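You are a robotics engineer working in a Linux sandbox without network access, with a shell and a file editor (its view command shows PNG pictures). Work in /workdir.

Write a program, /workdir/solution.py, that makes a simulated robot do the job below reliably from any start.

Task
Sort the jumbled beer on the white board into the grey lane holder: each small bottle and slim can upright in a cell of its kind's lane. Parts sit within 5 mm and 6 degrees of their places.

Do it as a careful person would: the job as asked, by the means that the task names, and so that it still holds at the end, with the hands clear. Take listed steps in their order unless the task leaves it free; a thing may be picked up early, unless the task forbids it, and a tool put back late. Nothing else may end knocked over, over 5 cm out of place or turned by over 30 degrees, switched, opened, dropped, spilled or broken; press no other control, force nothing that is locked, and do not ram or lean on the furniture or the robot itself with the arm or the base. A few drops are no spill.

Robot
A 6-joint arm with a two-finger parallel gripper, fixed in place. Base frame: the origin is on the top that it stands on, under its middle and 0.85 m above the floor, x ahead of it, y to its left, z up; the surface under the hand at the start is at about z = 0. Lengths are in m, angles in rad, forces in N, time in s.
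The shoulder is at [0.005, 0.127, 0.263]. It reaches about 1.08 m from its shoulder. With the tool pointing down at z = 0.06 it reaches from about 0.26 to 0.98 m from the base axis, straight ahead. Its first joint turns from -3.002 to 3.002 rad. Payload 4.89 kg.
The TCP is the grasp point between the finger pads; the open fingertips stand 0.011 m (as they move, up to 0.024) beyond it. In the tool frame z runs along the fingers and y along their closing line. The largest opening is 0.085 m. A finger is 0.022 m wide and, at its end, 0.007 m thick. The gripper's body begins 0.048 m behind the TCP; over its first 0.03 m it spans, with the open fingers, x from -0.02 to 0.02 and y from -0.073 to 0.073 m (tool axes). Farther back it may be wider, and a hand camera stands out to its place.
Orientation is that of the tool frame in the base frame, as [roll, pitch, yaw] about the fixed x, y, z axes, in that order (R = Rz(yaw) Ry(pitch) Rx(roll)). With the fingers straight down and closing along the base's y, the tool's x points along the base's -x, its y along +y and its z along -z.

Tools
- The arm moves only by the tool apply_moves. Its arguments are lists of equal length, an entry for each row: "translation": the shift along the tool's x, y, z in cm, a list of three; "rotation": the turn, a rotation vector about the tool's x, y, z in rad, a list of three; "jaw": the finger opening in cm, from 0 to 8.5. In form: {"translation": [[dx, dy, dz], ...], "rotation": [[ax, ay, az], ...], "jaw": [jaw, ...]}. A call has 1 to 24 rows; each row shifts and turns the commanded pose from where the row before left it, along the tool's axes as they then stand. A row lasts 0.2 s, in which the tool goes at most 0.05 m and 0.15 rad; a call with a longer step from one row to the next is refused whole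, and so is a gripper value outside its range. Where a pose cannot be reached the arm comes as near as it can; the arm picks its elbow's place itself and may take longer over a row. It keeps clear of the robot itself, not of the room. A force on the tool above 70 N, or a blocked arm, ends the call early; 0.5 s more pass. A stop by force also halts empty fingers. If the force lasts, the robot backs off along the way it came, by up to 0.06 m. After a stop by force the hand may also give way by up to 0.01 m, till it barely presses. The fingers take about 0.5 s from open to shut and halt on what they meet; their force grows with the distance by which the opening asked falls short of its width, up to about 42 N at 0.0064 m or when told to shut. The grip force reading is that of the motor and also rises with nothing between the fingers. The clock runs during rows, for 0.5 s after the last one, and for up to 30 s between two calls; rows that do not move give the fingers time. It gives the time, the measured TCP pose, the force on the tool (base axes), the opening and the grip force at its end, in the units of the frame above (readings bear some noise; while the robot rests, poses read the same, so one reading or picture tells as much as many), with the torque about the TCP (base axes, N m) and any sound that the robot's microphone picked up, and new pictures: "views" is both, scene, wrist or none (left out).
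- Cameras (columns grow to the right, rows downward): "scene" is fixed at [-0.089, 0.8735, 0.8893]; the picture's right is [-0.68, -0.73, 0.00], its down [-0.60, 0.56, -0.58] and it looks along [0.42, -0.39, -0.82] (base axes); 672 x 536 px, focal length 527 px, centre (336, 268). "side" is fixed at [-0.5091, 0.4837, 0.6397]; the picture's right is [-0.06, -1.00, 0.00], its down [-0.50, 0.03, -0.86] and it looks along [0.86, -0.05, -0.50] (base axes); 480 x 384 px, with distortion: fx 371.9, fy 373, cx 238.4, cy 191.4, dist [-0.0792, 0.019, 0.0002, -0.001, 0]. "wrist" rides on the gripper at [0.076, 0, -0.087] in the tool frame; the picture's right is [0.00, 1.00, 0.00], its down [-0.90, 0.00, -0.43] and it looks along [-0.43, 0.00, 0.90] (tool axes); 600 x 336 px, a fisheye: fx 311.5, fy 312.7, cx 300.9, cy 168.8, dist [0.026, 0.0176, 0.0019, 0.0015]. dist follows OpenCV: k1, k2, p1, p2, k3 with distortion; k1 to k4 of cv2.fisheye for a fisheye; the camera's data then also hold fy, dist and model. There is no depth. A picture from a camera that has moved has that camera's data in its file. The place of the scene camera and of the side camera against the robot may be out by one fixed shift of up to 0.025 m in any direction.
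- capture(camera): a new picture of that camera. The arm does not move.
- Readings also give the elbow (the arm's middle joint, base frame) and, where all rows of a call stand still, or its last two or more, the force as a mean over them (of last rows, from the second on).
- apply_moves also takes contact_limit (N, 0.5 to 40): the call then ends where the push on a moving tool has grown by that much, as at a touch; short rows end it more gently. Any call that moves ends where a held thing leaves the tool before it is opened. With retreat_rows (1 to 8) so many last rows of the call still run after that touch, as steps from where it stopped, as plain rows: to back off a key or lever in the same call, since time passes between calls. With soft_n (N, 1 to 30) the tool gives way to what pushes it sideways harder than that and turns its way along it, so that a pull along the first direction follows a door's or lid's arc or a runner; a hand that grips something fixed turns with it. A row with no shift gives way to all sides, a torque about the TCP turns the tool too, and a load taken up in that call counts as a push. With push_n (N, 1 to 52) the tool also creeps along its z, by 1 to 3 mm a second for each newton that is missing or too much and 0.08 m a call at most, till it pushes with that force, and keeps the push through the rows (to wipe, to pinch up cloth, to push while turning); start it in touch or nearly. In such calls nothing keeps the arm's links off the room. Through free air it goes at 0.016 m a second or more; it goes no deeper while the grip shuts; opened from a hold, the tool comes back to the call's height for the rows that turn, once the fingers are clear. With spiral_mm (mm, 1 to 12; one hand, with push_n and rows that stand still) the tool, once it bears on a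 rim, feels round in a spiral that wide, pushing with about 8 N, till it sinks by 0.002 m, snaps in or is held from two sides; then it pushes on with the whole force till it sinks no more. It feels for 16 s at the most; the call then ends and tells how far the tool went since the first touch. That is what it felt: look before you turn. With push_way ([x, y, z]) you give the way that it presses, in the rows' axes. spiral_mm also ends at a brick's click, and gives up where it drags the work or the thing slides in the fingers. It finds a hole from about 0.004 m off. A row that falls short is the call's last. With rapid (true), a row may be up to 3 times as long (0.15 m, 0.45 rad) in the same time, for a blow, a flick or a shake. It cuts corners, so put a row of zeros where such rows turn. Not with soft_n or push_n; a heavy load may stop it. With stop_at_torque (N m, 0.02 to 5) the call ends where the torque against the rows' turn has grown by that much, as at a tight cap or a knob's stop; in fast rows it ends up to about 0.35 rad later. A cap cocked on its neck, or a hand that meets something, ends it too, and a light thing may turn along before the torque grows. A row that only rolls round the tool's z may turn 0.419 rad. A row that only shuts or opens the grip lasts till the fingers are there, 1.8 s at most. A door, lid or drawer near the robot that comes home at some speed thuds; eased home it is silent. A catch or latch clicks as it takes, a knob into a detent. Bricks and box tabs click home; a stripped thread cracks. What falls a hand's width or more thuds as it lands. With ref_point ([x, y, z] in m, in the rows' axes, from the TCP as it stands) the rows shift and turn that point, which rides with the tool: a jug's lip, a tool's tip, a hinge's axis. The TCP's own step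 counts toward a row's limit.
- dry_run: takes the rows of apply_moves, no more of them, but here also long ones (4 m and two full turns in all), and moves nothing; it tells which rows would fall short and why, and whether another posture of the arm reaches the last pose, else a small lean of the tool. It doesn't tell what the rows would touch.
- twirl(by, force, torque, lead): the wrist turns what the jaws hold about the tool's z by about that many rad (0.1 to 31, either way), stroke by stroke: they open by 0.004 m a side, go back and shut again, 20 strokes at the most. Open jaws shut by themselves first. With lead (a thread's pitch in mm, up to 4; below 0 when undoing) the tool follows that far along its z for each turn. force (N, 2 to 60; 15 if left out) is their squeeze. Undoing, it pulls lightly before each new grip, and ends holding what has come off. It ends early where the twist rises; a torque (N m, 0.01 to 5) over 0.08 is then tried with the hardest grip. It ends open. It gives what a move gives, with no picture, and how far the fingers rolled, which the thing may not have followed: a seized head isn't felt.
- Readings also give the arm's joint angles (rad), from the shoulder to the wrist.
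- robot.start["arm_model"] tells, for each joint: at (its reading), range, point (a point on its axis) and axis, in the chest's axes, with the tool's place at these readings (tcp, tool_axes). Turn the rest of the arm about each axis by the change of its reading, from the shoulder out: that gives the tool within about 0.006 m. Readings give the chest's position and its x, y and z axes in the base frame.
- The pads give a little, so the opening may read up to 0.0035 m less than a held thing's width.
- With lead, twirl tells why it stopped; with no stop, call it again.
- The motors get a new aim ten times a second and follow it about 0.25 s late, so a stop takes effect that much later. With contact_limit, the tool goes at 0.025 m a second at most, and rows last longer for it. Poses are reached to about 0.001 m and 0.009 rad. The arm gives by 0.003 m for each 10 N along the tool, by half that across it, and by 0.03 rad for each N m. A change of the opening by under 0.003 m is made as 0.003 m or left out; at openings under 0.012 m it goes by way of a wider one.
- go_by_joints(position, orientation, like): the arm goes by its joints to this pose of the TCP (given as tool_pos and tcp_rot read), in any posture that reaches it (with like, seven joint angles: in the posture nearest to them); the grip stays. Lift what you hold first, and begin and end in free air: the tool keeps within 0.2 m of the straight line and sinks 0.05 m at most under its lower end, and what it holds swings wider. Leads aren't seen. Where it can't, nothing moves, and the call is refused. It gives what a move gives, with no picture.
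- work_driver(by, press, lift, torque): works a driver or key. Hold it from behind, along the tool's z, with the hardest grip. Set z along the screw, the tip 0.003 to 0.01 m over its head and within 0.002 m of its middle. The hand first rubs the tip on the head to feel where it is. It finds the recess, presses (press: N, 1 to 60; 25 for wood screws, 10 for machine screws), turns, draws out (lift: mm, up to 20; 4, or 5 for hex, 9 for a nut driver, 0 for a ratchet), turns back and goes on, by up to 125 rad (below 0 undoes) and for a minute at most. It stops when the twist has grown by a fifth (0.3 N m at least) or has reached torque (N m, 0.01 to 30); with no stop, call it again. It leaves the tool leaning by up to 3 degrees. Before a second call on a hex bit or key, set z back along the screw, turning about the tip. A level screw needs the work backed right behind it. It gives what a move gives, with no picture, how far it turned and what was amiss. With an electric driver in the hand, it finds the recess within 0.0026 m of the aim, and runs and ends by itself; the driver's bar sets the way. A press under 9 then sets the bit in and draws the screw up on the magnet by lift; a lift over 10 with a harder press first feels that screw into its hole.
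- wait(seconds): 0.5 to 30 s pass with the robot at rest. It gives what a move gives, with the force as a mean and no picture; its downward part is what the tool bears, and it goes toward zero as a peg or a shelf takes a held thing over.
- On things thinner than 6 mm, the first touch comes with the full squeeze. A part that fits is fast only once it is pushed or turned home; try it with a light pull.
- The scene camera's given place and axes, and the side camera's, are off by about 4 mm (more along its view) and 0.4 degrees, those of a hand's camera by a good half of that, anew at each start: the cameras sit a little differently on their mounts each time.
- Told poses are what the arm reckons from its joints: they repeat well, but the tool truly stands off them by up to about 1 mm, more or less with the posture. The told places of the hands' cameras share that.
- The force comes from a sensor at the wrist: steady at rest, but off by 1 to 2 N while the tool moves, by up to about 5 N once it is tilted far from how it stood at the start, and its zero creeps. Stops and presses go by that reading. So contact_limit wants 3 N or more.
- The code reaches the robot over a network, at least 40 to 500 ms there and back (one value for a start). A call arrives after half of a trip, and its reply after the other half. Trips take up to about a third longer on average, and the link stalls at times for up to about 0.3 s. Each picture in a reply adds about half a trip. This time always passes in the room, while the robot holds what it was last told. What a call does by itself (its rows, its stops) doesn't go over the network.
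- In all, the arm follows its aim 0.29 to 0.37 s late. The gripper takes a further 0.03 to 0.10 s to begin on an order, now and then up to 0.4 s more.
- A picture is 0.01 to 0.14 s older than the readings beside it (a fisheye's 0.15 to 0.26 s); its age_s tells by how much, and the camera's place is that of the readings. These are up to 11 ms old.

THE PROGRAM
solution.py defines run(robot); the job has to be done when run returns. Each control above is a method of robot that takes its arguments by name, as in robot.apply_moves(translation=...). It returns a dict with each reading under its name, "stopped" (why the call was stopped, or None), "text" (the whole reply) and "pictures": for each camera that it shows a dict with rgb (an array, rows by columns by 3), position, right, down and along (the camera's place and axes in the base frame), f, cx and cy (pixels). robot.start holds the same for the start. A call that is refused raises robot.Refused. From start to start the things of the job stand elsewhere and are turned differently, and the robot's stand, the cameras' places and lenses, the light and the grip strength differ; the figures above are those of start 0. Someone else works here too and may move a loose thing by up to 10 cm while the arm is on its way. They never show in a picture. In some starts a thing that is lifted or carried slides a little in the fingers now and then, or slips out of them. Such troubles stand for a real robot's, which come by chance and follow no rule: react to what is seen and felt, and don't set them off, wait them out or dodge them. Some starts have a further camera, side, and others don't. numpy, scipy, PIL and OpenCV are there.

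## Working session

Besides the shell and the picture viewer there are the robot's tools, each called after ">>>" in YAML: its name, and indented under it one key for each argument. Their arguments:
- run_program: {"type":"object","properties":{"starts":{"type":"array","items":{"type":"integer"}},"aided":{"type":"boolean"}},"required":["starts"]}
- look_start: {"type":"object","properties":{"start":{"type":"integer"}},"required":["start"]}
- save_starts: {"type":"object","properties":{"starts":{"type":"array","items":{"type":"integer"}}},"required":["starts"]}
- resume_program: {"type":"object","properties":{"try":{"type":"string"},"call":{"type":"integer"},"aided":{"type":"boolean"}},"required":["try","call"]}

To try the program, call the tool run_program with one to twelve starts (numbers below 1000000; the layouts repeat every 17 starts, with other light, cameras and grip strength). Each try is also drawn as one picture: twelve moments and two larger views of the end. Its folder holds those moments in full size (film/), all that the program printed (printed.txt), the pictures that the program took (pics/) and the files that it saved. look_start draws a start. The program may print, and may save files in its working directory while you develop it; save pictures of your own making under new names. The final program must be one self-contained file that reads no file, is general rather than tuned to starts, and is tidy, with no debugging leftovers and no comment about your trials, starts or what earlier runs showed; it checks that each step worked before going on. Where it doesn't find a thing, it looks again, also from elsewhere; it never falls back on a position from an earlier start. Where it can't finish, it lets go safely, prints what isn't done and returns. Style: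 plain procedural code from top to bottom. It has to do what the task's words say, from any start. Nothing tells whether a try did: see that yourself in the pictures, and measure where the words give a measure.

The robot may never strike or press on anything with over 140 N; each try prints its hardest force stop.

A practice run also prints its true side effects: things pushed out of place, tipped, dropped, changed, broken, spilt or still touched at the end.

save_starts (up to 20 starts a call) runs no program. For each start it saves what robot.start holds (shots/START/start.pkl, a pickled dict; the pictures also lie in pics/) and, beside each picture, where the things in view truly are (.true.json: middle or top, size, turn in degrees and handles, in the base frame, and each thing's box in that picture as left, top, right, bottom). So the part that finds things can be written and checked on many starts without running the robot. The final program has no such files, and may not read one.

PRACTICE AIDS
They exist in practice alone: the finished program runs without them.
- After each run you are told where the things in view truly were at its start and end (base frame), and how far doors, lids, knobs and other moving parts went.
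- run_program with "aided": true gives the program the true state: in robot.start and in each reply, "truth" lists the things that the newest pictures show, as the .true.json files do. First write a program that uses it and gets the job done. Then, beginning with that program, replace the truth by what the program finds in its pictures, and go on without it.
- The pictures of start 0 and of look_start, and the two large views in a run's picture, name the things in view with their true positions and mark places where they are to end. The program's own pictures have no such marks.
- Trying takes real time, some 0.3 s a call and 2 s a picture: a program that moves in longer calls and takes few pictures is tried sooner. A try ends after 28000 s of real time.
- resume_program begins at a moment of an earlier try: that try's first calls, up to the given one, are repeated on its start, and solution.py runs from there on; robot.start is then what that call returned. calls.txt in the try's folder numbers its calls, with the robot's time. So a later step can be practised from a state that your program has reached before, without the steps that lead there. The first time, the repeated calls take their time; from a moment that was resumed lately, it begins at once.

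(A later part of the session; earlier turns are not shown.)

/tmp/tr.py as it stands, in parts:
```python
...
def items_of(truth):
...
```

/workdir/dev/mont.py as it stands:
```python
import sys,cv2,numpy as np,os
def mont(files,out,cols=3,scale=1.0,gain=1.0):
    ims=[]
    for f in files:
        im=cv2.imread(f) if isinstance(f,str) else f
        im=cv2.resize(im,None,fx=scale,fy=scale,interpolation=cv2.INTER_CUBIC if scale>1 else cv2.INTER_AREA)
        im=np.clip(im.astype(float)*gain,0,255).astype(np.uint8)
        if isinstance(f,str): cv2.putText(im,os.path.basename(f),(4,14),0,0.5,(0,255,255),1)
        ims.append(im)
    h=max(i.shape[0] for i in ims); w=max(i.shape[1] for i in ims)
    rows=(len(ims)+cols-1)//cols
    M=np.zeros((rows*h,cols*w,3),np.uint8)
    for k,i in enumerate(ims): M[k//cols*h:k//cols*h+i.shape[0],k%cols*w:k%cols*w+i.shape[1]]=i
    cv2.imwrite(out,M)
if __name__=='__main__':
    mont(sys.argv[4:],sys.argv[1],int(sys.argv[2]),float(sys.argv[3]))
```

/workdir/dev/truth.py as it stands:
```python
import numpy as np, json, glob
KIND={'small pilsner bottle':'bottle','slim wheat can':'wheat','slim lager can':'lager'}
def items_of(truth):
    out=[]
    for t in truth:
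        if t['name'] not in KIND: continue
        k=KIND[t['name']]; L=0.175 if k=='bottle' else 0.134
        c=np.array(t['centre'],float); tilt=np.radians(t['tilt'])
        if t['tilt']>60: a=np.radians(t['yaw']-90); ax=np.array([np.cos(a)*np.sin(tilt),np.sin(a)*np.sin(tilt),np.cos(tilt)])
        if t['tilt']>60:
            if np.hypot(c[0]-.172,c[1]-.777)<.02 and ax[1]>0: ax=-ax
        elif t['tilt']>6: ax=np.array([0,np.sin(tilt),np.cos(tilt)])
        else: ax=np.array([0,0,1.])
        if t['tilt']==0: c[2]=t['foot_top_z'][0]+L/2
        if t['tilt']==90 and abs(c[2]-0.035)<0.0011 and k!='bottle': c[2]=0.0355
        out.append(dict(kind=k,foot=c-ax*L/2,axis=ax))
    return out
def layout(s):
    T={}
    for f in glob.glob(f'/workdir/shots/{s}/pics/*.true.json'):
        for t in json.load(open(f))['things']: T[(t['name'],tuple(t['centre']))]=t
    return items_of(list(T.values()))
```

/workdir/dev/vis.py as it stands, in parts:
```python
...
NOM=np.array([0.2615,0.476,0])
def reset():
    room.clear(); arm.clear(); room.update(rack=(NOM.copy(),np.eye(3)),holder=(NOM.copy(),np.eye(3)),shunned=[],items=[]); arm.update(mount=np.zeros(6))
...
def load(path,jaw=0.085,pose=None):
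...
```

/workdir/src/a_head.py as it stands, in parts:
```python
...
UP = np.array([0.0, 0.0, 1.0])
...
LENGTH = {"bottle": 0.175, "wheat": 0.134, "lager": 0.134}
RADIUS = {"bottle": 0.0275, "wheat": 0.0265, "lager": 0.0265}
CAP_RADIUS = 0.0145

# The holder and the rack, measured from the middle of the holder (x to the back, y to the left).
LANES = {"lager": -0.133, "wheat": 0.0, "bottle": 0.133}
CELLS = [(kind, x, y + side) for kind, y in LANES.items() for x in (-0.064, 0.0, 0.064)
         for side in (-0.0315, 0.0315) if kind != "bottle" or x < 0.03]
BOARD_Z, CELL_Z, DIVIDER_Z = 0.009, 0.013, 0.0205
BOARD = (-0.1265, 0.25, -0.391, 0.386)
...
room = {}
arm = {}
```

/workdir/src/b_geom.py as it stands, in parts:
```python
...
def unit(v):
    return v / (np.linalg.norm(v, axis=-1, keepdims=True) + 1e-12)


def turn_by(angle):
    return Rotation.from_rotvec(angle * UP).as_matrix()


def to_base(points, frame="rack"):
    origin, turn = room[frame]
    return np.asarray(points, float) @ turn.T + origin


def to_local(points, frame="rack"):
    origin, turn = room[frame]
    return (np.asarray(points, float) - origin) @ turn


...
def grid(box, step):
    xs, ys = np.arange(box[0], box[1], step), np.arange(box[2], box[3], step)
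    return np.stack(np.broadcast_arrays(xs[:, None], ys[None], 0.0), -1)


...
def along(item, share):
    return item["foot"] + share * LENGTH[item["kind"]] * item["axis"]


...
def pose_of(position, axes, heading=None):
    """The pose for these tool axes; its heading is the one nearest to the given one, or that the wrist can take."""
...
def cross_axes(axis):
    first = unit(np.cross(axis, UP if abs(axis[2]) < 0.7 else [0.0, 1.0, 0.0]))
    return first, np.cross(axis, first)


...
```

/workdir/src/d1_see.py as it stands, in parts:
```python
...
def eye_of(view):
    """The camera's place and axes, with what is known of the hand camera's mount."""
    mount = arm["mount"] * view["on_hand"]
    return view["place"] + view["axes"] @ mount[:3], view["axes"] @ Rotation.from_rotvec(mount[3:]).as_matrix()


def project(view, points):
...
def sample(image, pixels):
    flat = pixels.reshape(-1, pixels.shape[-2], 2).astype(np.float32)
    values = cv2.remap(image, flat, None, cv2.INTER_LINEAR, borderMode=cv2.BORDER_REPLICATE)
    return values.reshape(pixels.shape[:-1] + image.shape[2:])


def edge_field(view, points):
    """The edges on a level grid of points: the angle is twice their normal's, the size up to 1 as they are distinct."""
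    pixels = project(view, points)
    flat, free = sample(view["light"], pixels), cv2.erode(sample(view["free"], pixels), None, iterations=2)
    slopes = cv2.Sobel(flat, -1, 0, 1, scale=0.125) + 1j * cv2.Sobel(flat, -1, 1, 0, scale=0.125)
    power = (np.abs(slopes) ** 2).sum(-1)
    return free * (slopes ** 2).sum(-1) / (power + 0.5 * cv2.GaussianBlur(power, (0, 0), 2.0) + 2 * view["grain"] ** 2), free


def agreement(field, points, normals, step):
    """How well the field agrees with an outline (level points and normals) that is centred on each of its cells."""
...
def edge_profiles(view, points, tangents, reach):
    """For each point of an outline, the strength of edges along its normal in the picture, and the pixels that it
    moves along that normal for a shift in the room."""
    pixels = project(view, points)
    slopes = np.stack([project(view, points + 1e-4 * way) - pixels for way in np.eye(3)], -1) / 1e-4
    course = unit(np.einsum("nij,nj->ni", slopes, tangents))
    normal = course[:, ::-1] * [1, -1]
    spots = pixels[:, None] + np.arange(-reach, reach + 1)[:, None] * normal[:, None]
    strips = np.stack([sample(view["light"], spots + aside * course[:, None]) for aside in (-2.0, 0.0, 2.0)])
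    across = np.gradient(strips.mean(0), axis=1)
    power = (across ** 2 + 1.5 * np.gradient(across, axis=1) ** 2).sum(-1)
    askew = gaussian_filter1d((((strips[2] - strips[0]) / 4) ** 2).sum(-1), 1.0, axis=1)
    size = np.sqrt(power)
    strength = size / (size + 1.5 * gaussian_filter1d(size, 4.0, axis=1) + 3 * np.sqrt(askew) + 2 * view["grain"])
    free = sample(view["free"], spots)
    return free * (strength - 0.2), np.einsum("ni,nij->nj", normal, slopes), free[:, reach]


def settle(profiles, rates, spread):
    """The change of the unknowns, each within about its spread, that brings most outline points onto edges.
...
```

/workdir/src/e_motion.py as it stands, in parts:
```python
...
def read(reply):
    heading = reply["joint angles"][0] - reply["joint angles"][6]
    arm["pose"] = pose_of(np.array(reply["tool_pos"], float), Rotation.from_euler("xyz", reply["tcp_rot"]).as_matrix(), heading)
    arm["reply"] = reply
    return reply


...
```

```bash
cd /workdir && cat > src/d2_holder.py <<'EOF'
# ---------------------------------------------------------------- finding the holder

LABEL_EDGES = []


def holder_lines():
    """Points on the holder's edges and the directions of these edges."""
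    lines = [((x, -0.19, WALL_Z), (x, 0.19, WALL_Z)) for x in (0.0925, 0.0995)]
    for kind, y in LANES.items():
        end = 0.026 if kind == "bottle" else 0.088
        lines += [((-0.088, y + side, WALL_Z), (0.088, y + side, WALL_Z)) for side in (-0.0605, 0.0605)]
        lines += [((x, y - 0.055, z), (x, y + 0.055, z)) for x, z in LABEL_EDGES]
        for side in (-0.0026, 0.0026):
            lines += [((-0.088, y + side, DIVIDER_Z), (end, y + side, DIVIDER_Z))]
            lines += [((x + side, y - 0.054, DIVIDER_Z), (x + side, y + 0.054, DIVIDER_Z)) for x in (-0.032, 0.032)]
    points = [np.linspace(a, b, int(np.linalg.norm(np.subtract(b, a)) / 0.006)) for a, b in lines]
    return np.concatenate(points), np.concatenate([unit(np.gradient(line, axis=0)) for line in points])


def unhidden(view, points, items):
    """Which of the points are in front of the camera with none of the items in the way."""
    place, axes = eye_of(view)
    rays = points - place
    seen = unit(rays) @ axes[:, 2] > 0.4
    for item in items:
        start = place - item["foot"]
        flat_start, flat_rays = start - (start @ item["axis"]) * item["axis"], rays - np.outer(rays @ item["axis"], item["axis"])
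        a, b = (flat_rays ** 2).sum(1) + 1e-12, flat_rays @ flat_start
        for radius, top in HULLS[item["kind"]]:
            square = b ** 2 - a * (flat_start @ flat_start - (radius + 0.001) ** 2)
            shares = np.clip((-b + np.outer([-1, 1], np.sqrt(np.maximum(square, 0)))) / a, 0, 1)
            heights = start @ item["axis"] + shares * (rays @ item["axis"])
            seen &= ~((shares[1] > shares[0]) & (heights.max(0) > 0) & (heights.min(0) < top + 0.001))
    return seen


def fit_holder(views, shift, mount=0.0):
    """Corrects the holder's pose, by up to about shift, and with mount the hand camera's too. Gives the fit's quality."""
    local, tangents = holder_lines()
    for share in (1.0, 0.3):
        origin, turn = room["holder"]
        points, profiles, rates = to_base(local, "holder"), [], []
        for view in views:
            rows = unhidden(view, points, room["items"])
            if rows.any():
                place, axes = eye_of(view)
                profile, rate, free = edge_profiles(view, points[rows], tangents[rows] @ turn.T, 30)
                spin = np.cross(points[rows] - origin, rate)[:, 2:]
                camera = -np.hstack([rate @ axes, np.cross(points[rows] - place, rate) @ axes]) * view["on_hand"]
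                profiles.append(profile[free > 0])
                rates.append(np.hstack([rate[:, :2], spin, camera])[free > 0])
        if sum(map(len, profiles)) < 60:
            return 0.0
        profiles, rates = np.concatenate(profiles), np.concatenate(rates)
        change = settle(profiles, rates, share * np.array([shift, shift, 3 * shift] + [mount + 1e-9] * 3 + [3 * mount + 1e-9] * 3))
        room["holder"] = origin + [*change[:2], 0], turn @ turn_by(change[2])
        arm["mount"] = arm["mount"] + change[3:]
    fit_holder.last = profiles, rates, change
    return float(profiles[np.arange(len(rates)), np.clip(np.rint(rates @ change).astype(int) + 30, 0, 60)].mean())
EOF
python3 - <<'EOF'
s=open('/workdir/src/a_head.py').read()
s=s.replace('BOARD_Z, CELL_Z, DIVIDER_Z = 0.009, 0.013, 0.0205','BOARD_Z, CELL_Z, DIVIDER_Z, WALL_Z = 0.009, 0.013, 0.0205, 0.034')
s=s.replace('CAP_RADIUS = 0.0145\n','CAP_RADIUS = 0.0145\nHULLS = {"bottle": [(0.0275, 0.125), (0.016, 0.175)], "wheat": [(0.0265, 0.134)], "lager": [(0.0265, 0.134)]}\n')
open('/workdir/src/a_head.py','w').write(s)
EOF
cat > /tmp/t.py <<'EOF'
exec(open('/workdir/dev/vis.py').read())
for n in range(12):
    reset(); t=time.time()
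    fs=sorted(glob.glob(f'runs/007_start{n}/pics/*wrist.png'))[1:]
    vs=[load(f) for f in fs]; room['items']=layout(n)
    room['holder']=(NOM+[0.002,-0.002,0],turn_by(0.01))
    q=fit_holder(vs,0.004,0.002); q=fit_holder(vs,0.001,0.001)
    o,T=room['holder']; print(n,round(q,3),(o-NOM)*1000,round(np.degrees(np.arctan2(T[1,0],T[0,0])),2),arm['mount']*1000,round(time.time()-t,1))
EOF
python3 /tmp/t.py
```

```text
0 0.171 [-0.1883  0.1123  0.    ] -0.13 [ 2.6778 -0.924  -2.4325 -1.9085  1.7511  1.5232] 1.1
1 0.197 [-0.905  -1.1993  0.    ] -0.06 [-0.6939  0.4604 -4.9287  0.649   2.8741 -2.4529] 1.1
2 0.161 [-0.1726 -0.9518  0.    ] -0.13 [-0.2752 -1.7006 -4.1751 -0.8177 -1.0615 -1.862 ] 1.1
3 0.185 [ 0.6763 -1.0879  0.    ] -0.03 [ 0.7906  3.3522 -5.1676 -1.1328  3.5521 -5.7331] 1.0
4 0.183 [-0.9737 -0.2202  0.    ] 0.01 [-0.5007 -0.333  -6.8565 -1.403   0.1075 -1.9626] 1.1
5 0.19 [ 0.3091 -1.2304  0.    ] 0.14 [-1.0401  0.0605 -3.6115 -0.8193  7.5199 -2.2178] 1.1
6 0.173 [ 0.0683 -1.4635  0.    ] -0.16 [ 0.8296  1.8143 -0.6197  3.8218  2.5213  1.1118] 1.1
7 0.166 [-0.9841 -1.2314  0.    ] 0.28 [-1.2726  3.6356 -8.7329  1.2504  0.915  -7.232 ] 1.1
8 0.161 [-0.3175 -0.3292  0.    ] -0.2 [-0.7488  0.9599 -4.3074  4.5692  1.889   2.7638] 1.1
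9 0.179 [ 0.7858 -1.483   0.    ] 0.04 [ 0.4312 -1.2577  0.3872 -0.204   0.8837  3.3022] 1.1
10 0.17 [ 0.164  -1.0754  0.    ] -0.17 [-2.1773  1.749  -5.2322 -2.8036  0.3513 -2.8553] 1.1
11 0.158 [ 0.1467 -1.5926  0.    ] 0.2 [ 2.5185 -1.8406 -3.401  -4.3062  6.5694 -2.953 ] 1.0
```

```bash
cd /workdir && cat >> dev/vis.py <<'EOF'
def run_shots(run):
    """(path, pose, jaw, truth, grip force, call number) for each wrist capture of a recorded run."""
    rec=pickle.load(open(f'/workdir/runs/{run}/rec.pkl','rb')); fs=sorted(glob.glob(f'/workdir/runs/{run}/pics/*wrist.png'))[1:]
    out=[]; last=None
    for r in rec:
        if 'tool_pos' in r['reply'] and r['name']!='dry_run': last=r['reply']
        if (r['name']=='capture' and r['kw']['camera']=='wrist') or r['kw'].get('views')=='wrist':
            pose=pose_of(np.array(last['tool_pos'],float),Rotation.from_euler('xyz',last['tcp_rot']).as_matrix(),last['joint angles'][0]-last['joint angles'][6])
            out.append(dict(path=fs[len(out)],pose=pose,jaw=last['gripper_width'],truth=r['reply'].get('truth') or last.get('truth'),force=last['finger_force'],n=r['n']))
    assert len(out)==len(fs),(len(out),len(fs))
    return out
def vload(s): return load(s['path'],s['jaw'],s['pose'])
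EOF
cat > /tmp/t.py <<'EOF'
exec(open('/workdir/dev/vis.py').read())
def lines(P):
    zd,wd,zw,ww,pl,px,xb1,xb2,zb,wo=P
    L=[((x,-0.19,zb),(x,0.19,zb),32) for x in (xb1,xb2)]
    for k,y in enumerate((-pl,0,pl)):
        end=0.026 if k==2 else 0.088
        L+=[((-0.088,y+s,zw),(0.088,y+s,zw),29) for s in (-ww-(wo if k==0 else 0),ww+(wo if k==2 else 0))]
        for s in (-wd,wd):
            L+=[((-0.088,y+s,zd),(end,y+s,zd),29 if k<2 else 19)]
            L+=[((x+s,y-0.054,zd),(x+s,y+0.054,zd),18) for x in (-px,px)]
    p=[np.linspace(a,b,n) for a,b,n in L]
    return np.concatenate(p),np.concatenate([unit(np.gradient(l,axis=0)) for l in p])
for run in ('008_start0','009_start5','009_start7','009_start10'):
    try: S=run_shots(run)
    except Exception as e: print(run,e); continue
    reset(); P=np.array([.018,.0026,.032,.0605,.133,.032,.0925,.0995,.032,0])
    vs=[(vload(s),items_of(s['truth'])) for s in S[:75]]
    for it in range(4):
        local,tan=lines(P); D=np.stack([(lines(P+1e-5*e)[0]-local)/1e-5 for e in np.eye(len(P))],-1)
        origin,turn=room['holder']; points=to_base(local,'holder'); PR=[];RA=[]
        for v,items in vs:
            rows=unhidden(v,points,items)
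            if not rows.any(): continue
            place,axes=eye_of(v); pr,ra,free=edge_profiles(v,points[rows],tan[rows]@turn.T,20)
            A=np.hstack([ra[:,:2],np.cross(points[rows]-origin,ra)[:,2:],-ra@axes,-np.cross(points[rows]-place,ra)@axes,np.einsum('ni,nij->nj',ra,D[rows])])
            PR.append(pr[free>0]); RA.append(A[free>0])
        PR=np.concatenate(PR);RA=np.concatenate(RA)
        ch=settle(PR,RA,np.array([.001,.001,.003]+[.002]*3+[.005]*3+[.002,.0005,.002,.0005,.0005,.0005,.001,.001,.002,.0005])*(1 if it==0 else .4))
        room['holder']=origin+[*ch[:2],0],turn@turn_by(ch[2]); arm['mount']=arm['mount']+ch[3:9]; P=P+ch[9:]
    o,T=room['holder']; print(run,len(PR),round(float(PR[:,20].mean()),3),(o-NOM)[:2]*1000,round(np.degrees(np.arctan2(T[1,0],T[0,0])),2),np.round(arm['mount']*1000,1),np.round(P*1000,2))
EOF
python3 /tmp/t.py
```

```text
008_start0 13921 0.17 [ 0.2611 -0.0331] 0.03 [ 3.2 -1.2 -1.4 -2.7  0.   1.6] [ 19.8    3.7   32.41  59.59 134.07  31.84  91.88 101.24  32.31  -0.09]
009_start5 12854 0.189 [ 0.7271 -1.6291] -0.02 [-0.3 -0.8 -1.1 -2.4  3.2 -0.1] [ 18.68   3.1   31.67  59.94 134.12  32.04  92.06 101.06  31.8   -0.24]
009_start7 12859 0.177 [-0.492  -0.8149] -0.03 [-0.1  2.1 -6.1 -1.7 -4.3 -1.8] [ 18.88   3.55  31.36  59.78 133.94  31.93  91.89 100.8   31.3   -0.05]
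009_start10 15162 0.158 [ 0.4832 -0.978 ] -0.01 [-2.4  0.4 -2.8 -5.9  1.2 -3.1] [ 18.78   3.43  31.49  59.56 133.74  31.81  91.88 101.07  31.3    0.23]
```

```bash
cd /workdir && python3 - <<'EOF'
s=open('/workdir/src/a_head.py').read()
s=s.replace('0.009, 0.013, 0.0205, 0.034','0.009, 0.013, 0.019, 0.0316').replace('"lager": -0.133, "wheat": 0.0, "bottle": 0.133','"lager": -0.134, "wheat": 0.0, "bottle": 0.134')
open('/workdir/src/a_head.py','w').write(s)
s=open('/workdir/src/d2_holder.py').read()
s=s.replace('(0.0925, 0.0995)','(0.092, 0.101)').replace('(-0.0605, 0.0605)','(-0.0597, 0.0597)').replace('(-0.0026, 0.0026)','(-0.0034, 0.0034)')
open('/workdir/src/d2_holder.py','w').write(s)
EOF
cat > /tmp/t.py <<'EOF'
exec(open('/workdir/dev/vis.py').read())
M={}
for n in range(12):
    fs=sorted(glob.glob(f'runs/007_start{n}/pics/*wrist.png'))[1:]
    vs=[load(f) for f in fs]
    for sub in (vs[:8],vs):
        reset(); room['items']=layout(n)
        room['holder']=(NOM+[0.002,-0.002,0],turn_by(0.01))
        q=fit_holder(sub,0.004,0.003); q=fit_holder(sub,0.001,0.0015)
        o,T=room['holder']; print(n,round(q,3),np.round((o-NOM)[:2]*1000,1),round(np.degrees(np.arctan2(T[1,0],T[0,0])),2),np.round(arm['mount']*1000,1),end=' | ')
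    print(); M[n]=(arm['mount'],room['holder'])
pickle.dump(M,open('dev/mounts.pkl','wb'))
EOF
python3 /tmp/t.py
```

```text
0 0.179 [ 8.9 -2.2] -0.1 [ -0.4   2.   -1.5 -15.6   3.1   1.8] | 0 0.182 [-0.1  0.1] -0.09 [ 3.  -1.9 -1.3 -3.7  1.   1.4] | 
1 0.183 [17.5 -0.2] 0.03 [ -0.9   5.3  -4.9 -29.4   5.8  -4.7] | 1 0.186 [-0.8 -1.3] 0.03 [-0.8 -2.  -4.2 -4.8  3.2 -4.6] | 
2 0.16 [12.2 -0.2] -0.1 [ -0.2   2.1  -3.5 -19.5   0.2  -2.9] | 2 0.164 [-0.  -0.9] -0.07 [ 0.1 -3.5 -3.5 -4.5 -1.7 -3.2] | 
3 0.175 [15.3 -1.1] 0.08 [  0.2   6.5  -5.2 -27.6   4.9  -5.9] | 3 0.181 [ 0.4 -1.1] 0.06 [ 0.9  1.5 -4.  -5.3  3.2 -6.1] | 
4 0.171 [17.4 -0.5] 0.12 [ -1.4   4.3  -6.5 -31.3   1.7  -3.8] | 4 0.17 [-0.9 -0.3] 0.21 [-0.6 -1.4 -5.7 -2.5  0.6 -4.5] | 
5 0.18 [ 8.6 -0.6] 0.2 [ -1.7  -1.7  -4.8 -22.8  10.5  -4. ] | 5 0.18 [ 0.3 -1.3] 0.3 [-0.9 -1.1 -2.5 -2.5  7.5 -4.8] | 
6 0.168 [ 7.8 -1.9] -0.05 [  0.5   3.3  -0.2 -12.4   2.3   0. ] | 6 0.171 [-0.3 -1.5] -0.1 [ 0.9 -0.3  0.1 -1.9  2.2 -0.1] | 
7 0.161 [14.8 -0.7] 0.44 [ -1.2   8.   -8.2 -23.2   2.4  -9. ] | 7 0.166 [-0.7 -1.4] 0.49 [-1.2  2.2 -7.5 -0.9  1.2 -9.2] | 
8 0.151 [12.3  0.8] 0.04 [ -0.7   4.   -3.9 -17.3   4.6   0.3] | 8 0.157 [-0.5 -0.4] -0.01 [-0.8 -1.2 -3.2 -0.2  2.4  0.7] | 
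9 0.17 [17.6 -0.6] 0.12 [ -0.5   6.8   1.4 -21.8   4.6   2.2] | 9 0.174 [ 0.3 -1.4] 0.11 [ 0.3 -3.5  1.7 -5.5  1.   2.8] | 
10 0.171 [ 8.9 -0. ] -0.03 [ -1.8   4.2  -4.  -17.2   1.7  -3.4] | 10 0.175 [ 0.1 -1.1] -0.05 [-2.3 -0.2 -3.9 -7.1  0.6 -3.2] | 
11 0.147 [ 9.9 -1.8] 0.33 [  1.8   2.2  -2.3 -18.    7.6  -4.4] | 11 0.155 [-0.1 -1.5] 0.28 [ 2.8 -3.4 -2.  -7.7  6.1 -4.7] | 
```

```bash
cd /workdir && cat > /tmp/t.py <<'EOF'
exec(open('/workdir/dev/vis.py').read())
MT={'008_start0':([3.2,-1.2,-1.4,-2.7,0,1.6],[.26,-.03]),'009_start5':([-.3,-.8,-1.1,-2.4,3.2,-.1],[.73,-1.63]),'009_start7':([-.1,2.1,-6.1,-1.7,-4.3,-1.8],[-.49,-.81]),'009_start10':([-2.4,.4,-2.8,-5.9,1.2,-3.1],[.48,-.98])}
pickle.dump(MT,open('dev/mt.pkl','wb'))
xs,zs=np.arange(-0.135,-0.085,0.0002),np.arange(0.06,0.0,-0.0002)
acc=0;W=0
for run in MT:
    reset(); arm['mount']=np.array(MT[run][0])/1e3; room['holder']=(NOM+np.array([*MT[run][1],0])/1e3,np.eye(3))
    for s in run_shots(run):
        v=vload(s); items=items_of(s['truth'])
        for y in (-.186,-.083,-.052,.052,.083,.186):
            c=to_base(np.array([[-.12,y,.02],[-.1,y,.045]]),'holder')
            if not unhidden(v,c,items).all() or not sample(v['free'],project(v,c)).all(): continue
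            g=to_base(np.stack(np.broadcast_arrays(xs[None],y,zs[:,None]),-1),'holder')
            L=sample(v['light'],project(v,g)).mean(-1); gy,gx=np.gradient(cv2.GaussianBlur(L,(0,0),1.5))
            p=to_local(eye_of(v)[0],'holder'); a=np.arctan2(p[0]+.11,p[2]-.03); w=1+10*abs(a-.15)
            acc=acc+w*np.hypot(gx,gy); W+=w
acc/=W; im=cv2.applyColorMap((acc/acc.max()*255).astype(np.uint8),cv2.COLORMAP_JET); cv2.imwrite('/tmp/m.png',cv2.resize(im,None,fx=2,fy=2))
pk=np.argwhere((acc==maximum_filter(acc,15))&(acc>.4*acc.max()))
print([(round(xs[j],4),round(zs[i],4),round(float(acc[i,j]/acc.max()),2)) for i,j in pk])
EOF
python3 /tmp/t.py
```

```text
[(np.float64(-0.0892), np.float64(0.0498), 0.4), (np.float64(-0.0942), np.float64(0.045), 0.55), (np.float64(-0.0936), np.float64(0.04), 0.64), (np.float64(-0.101), np.float64(0.0386), 1.0), (np.float64(-0.0916), np.float64(0.0372), 0.69), (np.float64(-0.0996), np.float64(0.0304), 0.49), (np.float64(-0.1206), np.float64(0.0196), 0.52)]
```

View /tmp/m.png

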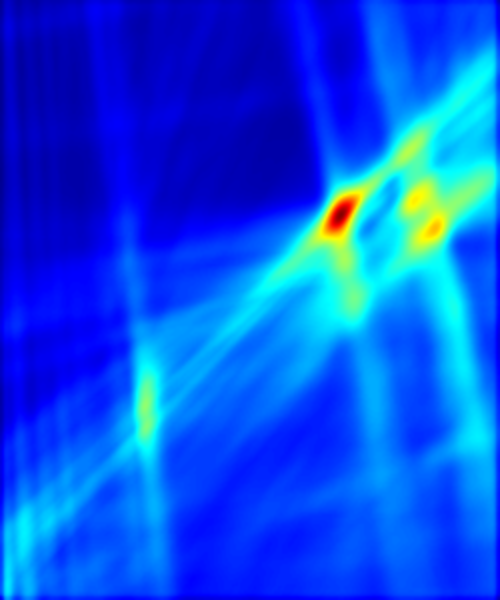

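```bash
cd /workdir && cat > src/d2_holder.py <<'EOF'
# ---------------------------------------------------------------- finding the holder

def holder_lines():
    """Points on the edges of the holder's walls, dividers and labels, and the directions of these edges."""
    lines = [((x, -0.19, WALL_Z), (x, 0.19, WALL_Z)) for x in (0.092, 0.101)]
    for kind, y in LANES.items():
        end = 0.026 if kind == "bottle" else 0.088
        lines += [((-0.088, y + side, WALL_Z), (0.088, y + side, WALL_Z)) for side in (-0.0597, 0.0597)]
        lines += [((x, y - 0.055, z), (x, y + 0.055, z)) for x, z in ((-0.101, 0.0386), (-0.1206, 0.0196))]
        for side in (-0.0034, 0.0034):
            lines += [((-0.088, y + side, DIVIDER_Z), (end, y + side, DIVIDER_Z))]
            lines += [((x + side, y - 0.054, DIVIDER_Z), (x + side, y + 0.054, DIVIDER_Z)) for x in (-0.032, 0.032)]
    points = [np.linspace(a, b, int(np.linalg.norm(np.subtract(b, a)) / 0.006)) for a, b in lines]
    return np.concatenate(points), np.concatenate([unit(np.gradient(line, axis=0)) for line in points])


def spot_holder(view):
    """Where within reach the picture looks most like the holder, as (likeness, origin, turn)."""
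    points, tangents = holder_lines()
    step, spots = 0.003, []
    cells = grid((-0.5, 0.95, -0.95, 0.95), step)
    low = points[:, 2] < 0.025
    fields = [edge_field(view, cells + z * UP)[0] for z in (DIVIDER_Z, WALL_Z + 0.002)]
    for angle in np.arange(180) * np.pi / 90:
        turn = turn_by(angle)
        score = sum(rows.mean() * agreement(field, points[rows] @ turn.T, np.cross(UP, tangents[rows]) @ turn.T, step)
                    for field, rows in zip(fields, (low, ~low)))
        spots.append((score.max(), cells.reshape(-1, 3)[score.argmax()], turn))
    spot_holder.all = spots
    return max(spots, key=lambda spot: spot[0])


def unhidden(view, points, items):
    """Which of the points are in front of the camera with none of the items in the way."""
    place, axes = eye_of(view)
    rays = points - place
    seen = unit(rays) @ axes[:, 2] > 0.4
    for item in items:
        start = place - item["foot"]
        flat_start, flat_rays = start - (start @ item["axis"]) * item["axis"], rays - np.outer(rays @ item["axis"], item["axis"])
        a, b = (flat_rays ** 2).sum(1) + 1e-12, flat_rays @ flat_start
        for radius, top in HULLS[item["kind"]]:
            square = b ** 2 - a * (flat_start @ flat_start - (radius + 0.001) ** 2)
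            shares = np.clip((-b + np.outer([-1, 1], np.sqrt(np.maximum(square, 0)))) / a, 0, 1)
            heights = start @ item["axis"] + shares * (rays @ item["axis"])
            seen &= ~((shares[1] > shares[0]) & (heights.max(0) > 0) & (heights.min(0) < top + 0.001))
    return seen


def fit_holder(views, shift, mount=0.0):
    """Corrects the holder's pose, by up to about shift, and with mount the hand camera's too. Gives the fit's quality."""
    local, tangents = holder_lines()
    for share in (1.0, 0.3):
        origin, turn = room["holder"]
        points, profiles, rates = to_base(local, "holder"), [], []
        for view in views:
            place, axes = eye_of(view)
            facing = unit(place - points) @ turn @ [-0.7, 0.0, 0.7] > 0.3
            rows = unhidden(view, points, room["items"]) & (facing | (local[:, 0] > -0.1))
            if rows.any():
                profile, rate, free = edge_profiles(view, points[rows], tangents[rows] @ turn.T, 30)
                spin = np.cross(points[rows] - origin, rate)[:, 2:]
                camera = -np.hstack([rate @ axes, np.cross(points[rows] - place, rate) @ axes]) * view["on_hand"]
                profiles.append(profile[free > 0])
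                rates.append(np.hstack([rate[:, :2], spin, camera])[free > 0])
        if sum(map(len, profiles)) < 60:
            return 0.0
        profiles, rates = np.concatenate(profiles), np.concatenate(rates)
        change = settle(profiles, rates, share * np.array([shift, shift, 3 * shift] + [mount + 1e-9] * 3 + [3 * mount + 1e-9] * 3))
        room["holder"] = origin + [*change[:2], 0], turn @ turn_by(change[2])
        arm["mount"] = arm["mount"] + change[3:]
    return float(profiles[np.arange(len(rates)), np.clip(np.rint(rates @ change).astype(int) + 30, 0, 60)].mean())
EOF
python3 - <<'EOF'
s=open('/workdir/src/d1_see.py').read()
s=s.replace('''    flat, free = sample(view["light"], pixels), cv2.erode(sample(view["free"], pixels), None, iterations=2)
''','''    place, axes = eye_of(view)
    ahead = unit(points - place) @ axes[:, 2] > 0.4
    flat, free = sample(view["light"], pixels), cv2.erode(sample(view["free"], pixels) * ahead, None, iterations=2)
''')
open('/workdir/src/d1_see.py','w').write(s)
EOF
cat > /tmp/t.py <<'EOF'
exec(open('/workdir/dev/vis.py').read())
for n in map(int,sys.argv[1:]):
    print(n,end=' ')
    for cam in ('scene','side','wrist'):
        t=time.time(); v=load(f'/workdir/shots/{n}/pics/000_{cam}.png'); sc,o,T=spot_holder(v); a=np.degrees(np.arctan2(T[1,0],T[0,0]))
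        sec=max(s[0] for s in spot_holder.all if np.linalg.norm(s[1]-o)>.02 or np.trace(s[2].T@T)<2.98)
        print(cam,round(sc,2),round(sec,2),np.round((o-NOM)[:2]*1000).astype(int),round(a),end=' | ')
    print(round(time.time()-t,1))
EOF
(OMP_NUM_THREADS=1 python3 /tmp/t.py 0 1 2 3 4 5 6 7 8 > /tmp/a.txt & OMP_NUM_THREADS=1 python3 /tmp/t.py 9 10 11 12 13 14 15 16 > /tmp/b.txt; wait; cat /tmp/a.txt /tmp/b.txt)
```

```text
0 scene 0.53 0.49 [16 -4] 180 | side 0.45 0.41 [37  5] 180 | wrist 0.32 0.31 [-2 -4] 0 | 9.4
1 scene 0.61 0.56 [10  2] 0 | side 0.47 0.47 [1 2] 180 | wrist 0.13 0.13 [ 280 -190] 0 | 9.1
2 scene 0.5 0.49 [-8 -4] 180 | side 0.27 0.25 [  1 -16] 180 | wrist 0.3 0.3 [ 4 -1] 0 | 9.2
3 scene 0.52 0.51 [ 19 -10] 0 | side 0.45 0.42 [ 13 -16] 0 | wrist 0.47 0.47 [-2 -1] 0 | 9.3
4 scene 0.43 0.41 [1 8] 180 | side 0.39 0.38 [ 7 -1] 180 | wrist 0.22 0.21 [-2  2] 0 | 9.5
5 scene 0.49 0.47 [-2  5] 0 | side 0.17 0.16 [ -50 -328] -16 | wrist 0.55 0.5 [ 1 -1] 0 | 9.2
6 scene 0.44 0.43 [-17   8] 180 | side 0.37 0.36 [4 5] 180 | wrist 0.31 0.31 [-2 -4] 180 | 9.3
7 scene 0.53 0.47 [ 4 -4] 0 | side 0.49 0.49 [7 8] 180 | wrist 0.15 0.14 [ 343 -325] 180 | 9.3
8 scene 0.55 0.55 [19 -4] 180 | side 0.45 0.43 [22  5] 0 | wrist 0.25 0.23 [ 7 -4] 0 | 9.2
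9 scene 0.53 0.51 [ 10 -13] 180 | side 0.47 0.46 [ -5 -10] 180 | wrist 0.14 0.13 [ 349 -130] 180 | 9.2
10 scene 0.51 0.47 [10 -7] 0 | side 0.48 0.45 [7 2] 180 | wrist 0.28 0.27 [-2 -1] 0 | 9.1
11 scene 0.57 0.51 [13 -7] 0 | side 0.45 0.45 [10 -4] 180 | wrist 0.42 0.39 [ 1 -4] 0 | 9.4
12 scene 0.45 0.45 [ 4 -4] 0 | side 0.32 0.3 [ 7 -7] 0 | wrist 0.52 0.51 [  1 -10] 0 | 10.2
13 scene 0.5 0.47 [-8 11] 180 | side 0.47 0.47 [10  2] 0 | wrist 0.49 0.48 [-5 -1] 0 | 9.1
14 scene 0.54 0.49 [ -2 -19] 0 | side 0.52 0.51 [10 -7] 180 | wrist 0.41 0.4 [-2 -1] 0 | 10.1
15 scene 0.44 0.44 [ 1 -7] 0 | side 0.34 0.33 [ 19 -13] 0 | wrist 0.38 0.37 [1 2] 0 | 10.0
16 scene 0.49 0.48 [22 -7] 0 | side 0.5 0.49 [10  5] 0 | wrist 0.14 0.13 [ 349 -637] 4 | 9.7
```

```bash
cd /workdir && cat > /tmp/t.py <<'EOF'
exec(open('/workdir/dev/vis.py').read())
MT=pickle.load(open('dev/mt.pkl','rb'))
rs,hs=np.arange(0.005,0.035,0.00025),np.arange(0.182,-0.006,-0.00025)
acc={};W={}
rng=np.random.default_rng(0)
for run in MT:
    reset(); arm['mount']=np.array(MT[run][0])/1e3; off=np.array([*MT[run][1],0])/1e3
    for s in run_shots(run)[::2]:
        v=vload(s); items=items_of(s['truth']); place,axes=eye_of(v)
        G=np.stack([cv2.Sobel(v['light'],-1,1,0,scale=.125),cv2.Sobel(v['light'],-1,0,1,scale=.125)],-1)
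        for it in items:
            if (it['axis'][2]<.9999 and it['axis'][2]>0.01) or np.linalg.norm(along(it,.5)-place)>.3: continue
            if s['jaw']<.06 and np.linalg.norm(along(it,.7)-s['pose'][:3])<.06: continue
            if it['axis'][2]<.5 and min(np.hypot(*(along(it,.5)[:2]-c)) for c in ((.424,.472),(.174,.175),(.302,.82),(.436,.627),(.436,.32),(.172,.777)))>.003: continue
            f,g=cross_axes(it['axis']); k=it['kind']; others=[o for o in items if o is not it]
            for t in rng.uniform(0,2*np.pi,6):
                out=np.cos(t)*f+np.sin(t)*g; tan=np.cross(it['axis'],out)
                line_=it['foot']+off+hs[:,None]*it['axis']+0.024*out
                eye=place-line_
                ok=unhidden(v,line_,others)&((unit(eye)@out>0.15)|((hs>LENGTH[k]-.008)&(unit(eye)@it['axis']>.2))|((hs<.004)&(unit(eye)@it['axis']<-.2)))
                if not ok.any(): continue
                P=it['foot']+off+hs[:,None,None]*it['axis']+rs[None,:,None]*out
                uv=project(v,P); d=unit(project(v,P+1e-4*tan)-uv); nrm=d[...,::-1]*[1,-1]
                gr=sample(G.reshape(*G.shape[:2],6)[...,:3].copy(),uv),sample(G.reshape(*G.shape[:2],6)[...,3:].copy(),uv)
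                gr=np.concatenate(gr,-1).reshape(*uv.shape[:2],3,2)
                m=np.linalg.norm((gr*nrm[:,:,None]).sum(-1),axis=-1); mt=np.linalg.norm((gr*d[:,:,None]).sum(-1),axis=-1)
                w=sample(v['free'],uv)*ok[:,None]
                acc[k]=acc.get(k,0)+w*m/(m+2*mt+.08); W[k]=W.get(k,1)+w
ims=[]
for k in acc:
    a=acc[k]/W[k]; pk=np.argwhere((a==maximum_filter(a,7))&(a>.6*a.max()))
    print(k,[(round(float(rs[j])*1e3,1),round(float(hs[i])*1e3,1),round(float(a[i,j]),2)) for i,j in pk])
    im=cv2.applyColorMap((a/a.max()*255).astype(np.uint8),cv2.COLORMAP_JET); im=cv2.resize(im,None,fx=1.5,fy=1.5)
    for h in range(0,181,10): cv2.putText(im,str(h),(0,int((.182-h/1e3)/.00025*1.5)+4),0,.4,(255,255,255))
    ims.append(im)
mont(ims,'/tmp/m.png',3)
EOF
time python3 /tmp/t.py
```

```text
bottle []
wheat []
lager []/tmp/t.py:31: RuntimeWarning: divide by zero encountered in divide
  a=acc[k]/W[k]; pk=np.argwhere((a==maximum_filter(a,7))&(a>.6*a.max()))
/tmp/t.py:33: RuntimeWarning: invalid value encountered in divide
  im=cv2.applyColorMap((a/a.max()*255).astype(np.uint8),cv2.COLORMAP_JET); im=cv2.resize(im,None,fx=1.5,fy=1.5)
/tmp/t.py:33: RuntimeWarning: invalid value encountered in cast
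  im=cv2.applyColorMap((a/a.max()*255).astype(np.uint8),cv2.COLORMAP_JET); im=cv2.resize(im,None,fx=1.5,fy=1.5)

real	3m43.454s
user	3m42.371s
sys	0m0.684s
```

View /tmp/m.png

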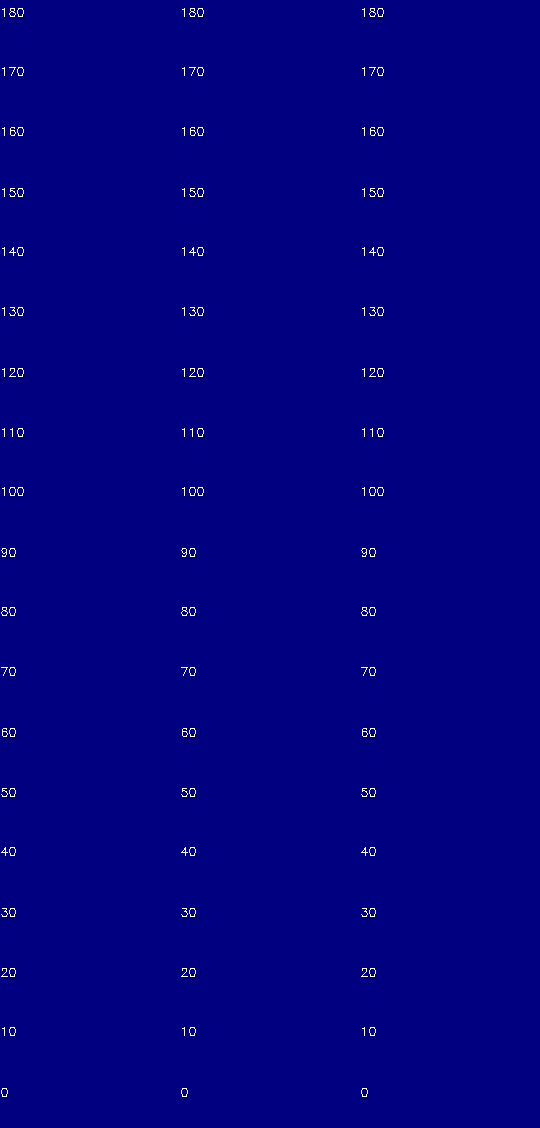

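```bash
cd /workdir && sed -i "s/w=sample(v\['free'\],uv)\*ok\[:,None\]/w=1.0*sample(v['free'],uv)*ok[:,None]/; s/\[::2\]:/[::3]:/; s/rng.uniform(0,2\*np.pi,6)/rng.uniform(0,2*np.pi,4)/; s/round(float(rs\[j\])\*1e3,1)/round(float(rs[j])*1e3,1)/" /tmp/t.py && time python3 /tmp/t.py
```

```text
wheat [(25.0, 134.5, 0.52), (27.3, 127.5, 0.38), (26.8, 122.7, 0.36), (27.0, 40.2, 0.31), (33.3, 38.7, 0.32), (31.5, 34.2, 0.35), (25.3, 34.0, 0.32), (25.0, 32.7, 0.31), (29.5, 22.5, 0.38), (28.5, 17.2, 0.4), (32.3, 11.0, 0.33), (31.3, 9.7, 0.33), (26.5, 6.2, 0.49), (25.8, 4.2, 0.49), (31.0, 4.2, 0.35), (28.5, -0.3, 0.32), (23.5, -3.3, 0.41)]
lager [(24.5, 134.7, 0.51), (23.3, 130.7, 0.4), (20.0, 126.0, 0.34), (27.0, 123.2, 0.53), (18.5, 107.5, 0.33), (15.5, 103.2, 0.32), (31.0, 47.2, 0.36), (33.8, 45.2, 0.32), (33.8, 41.7, 0.33), (26.5, 39.5, 0.39), (28.3, 38.7, 0.39), (26.8, 36.7, 0.4), (25.3, 35.2, 0.4), (30.0, 33.5, 0.37), (24.8, 33.2, 0.4), (24.5, 31.5, 0.4), (24.0, 28.7, 0.41), (25.0, 28.7, 0.41), (29.5, 25.0, 0.32), (16.5, 21.5, 0.34), (32.8, 21.2, 0.35), (34.5, 19.5, 0.35), (32.0, 18.5, 0.36), (33.8, 18.2, 0.35), (14.0, 18.0, 0.33), (12.8, 17.7, 0.34), (20.8, 17.5, 0.33), (11.0, 15.5, 0.34), (20.8, 11.0, 0.32), (5.5, 10.7, 0.32), (27.3, 10.5, 0.51), (31.3, 9.7, 0.38), (22.5, 6.0, 0.39), (30.5, 5.5, 0.38), (26.0, 4.7, 0.5), (20.8, 4.2, 0.39), (30.5, 3.0, 0.37), (17.8, 2.0, 0.38), (24.5, 0.2, 0.42), (20.0, -0.8, 0.41), (19.3, -2.3, 0.41), (17.5, -3.3, 0.4), (24.8, -3.5, 0.42), (13.5, -4.0, 0.37), (29.5, -4.3, 0.33)]
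bottle [(13.0, 174.8, 0.44), (15.0, 170.5, 0.4), (12.3, 158.2, 0.63), (5.0, 154.7, 0.39), (15.3, 140.7, 0.64), (26.5, 92.7, 0.39), (34.8, 53.7, 0.4), (33.8, 52.7, 0.39), (33.3, 50.5, 0.4), (32.0, 48.5, 0.39), (33.5, 46.2, 0.41), (30.8, 46.0, 0.39), (31.8, 43.2, 0.41), (33.8, 43.0, 0.4), (30.5, 41.5, 0.4), (33.8, 41.5, 0.4), (30.0, 38.7, 0.39), (32.0, 37.5, 0.39), (28.8, 37.2, 0.38), (32.3, 33.2, 0.42), (31.5, 29.5, 0.44), (31.3, 27.2, 0.43), (27.3, 23.5, 0.39), (30.3, 22.2, 0.4), (31.0, 18.7, 0.44), (30.3, 17.2, 0.44), (30.0, 15.7, 0.45), (28.8, 12.7, 0.45), (28.0, 9.5, 0.45), (29.8, 7.5, 0.48), (27.8, 5.5, 0.49), (26.8, 2.7, 0.48), (28.8, 2.7, 0.46), (27.5, 1.2, 0.45), (25.0, 0.5, 0.42), (27.5, -0.0, 0.45), (24.5, -1.8, 0.41), (27.8, -3.3, 0.45)]
real	1m49.958s
user	1m49.051s
sys	0m0.427s
```

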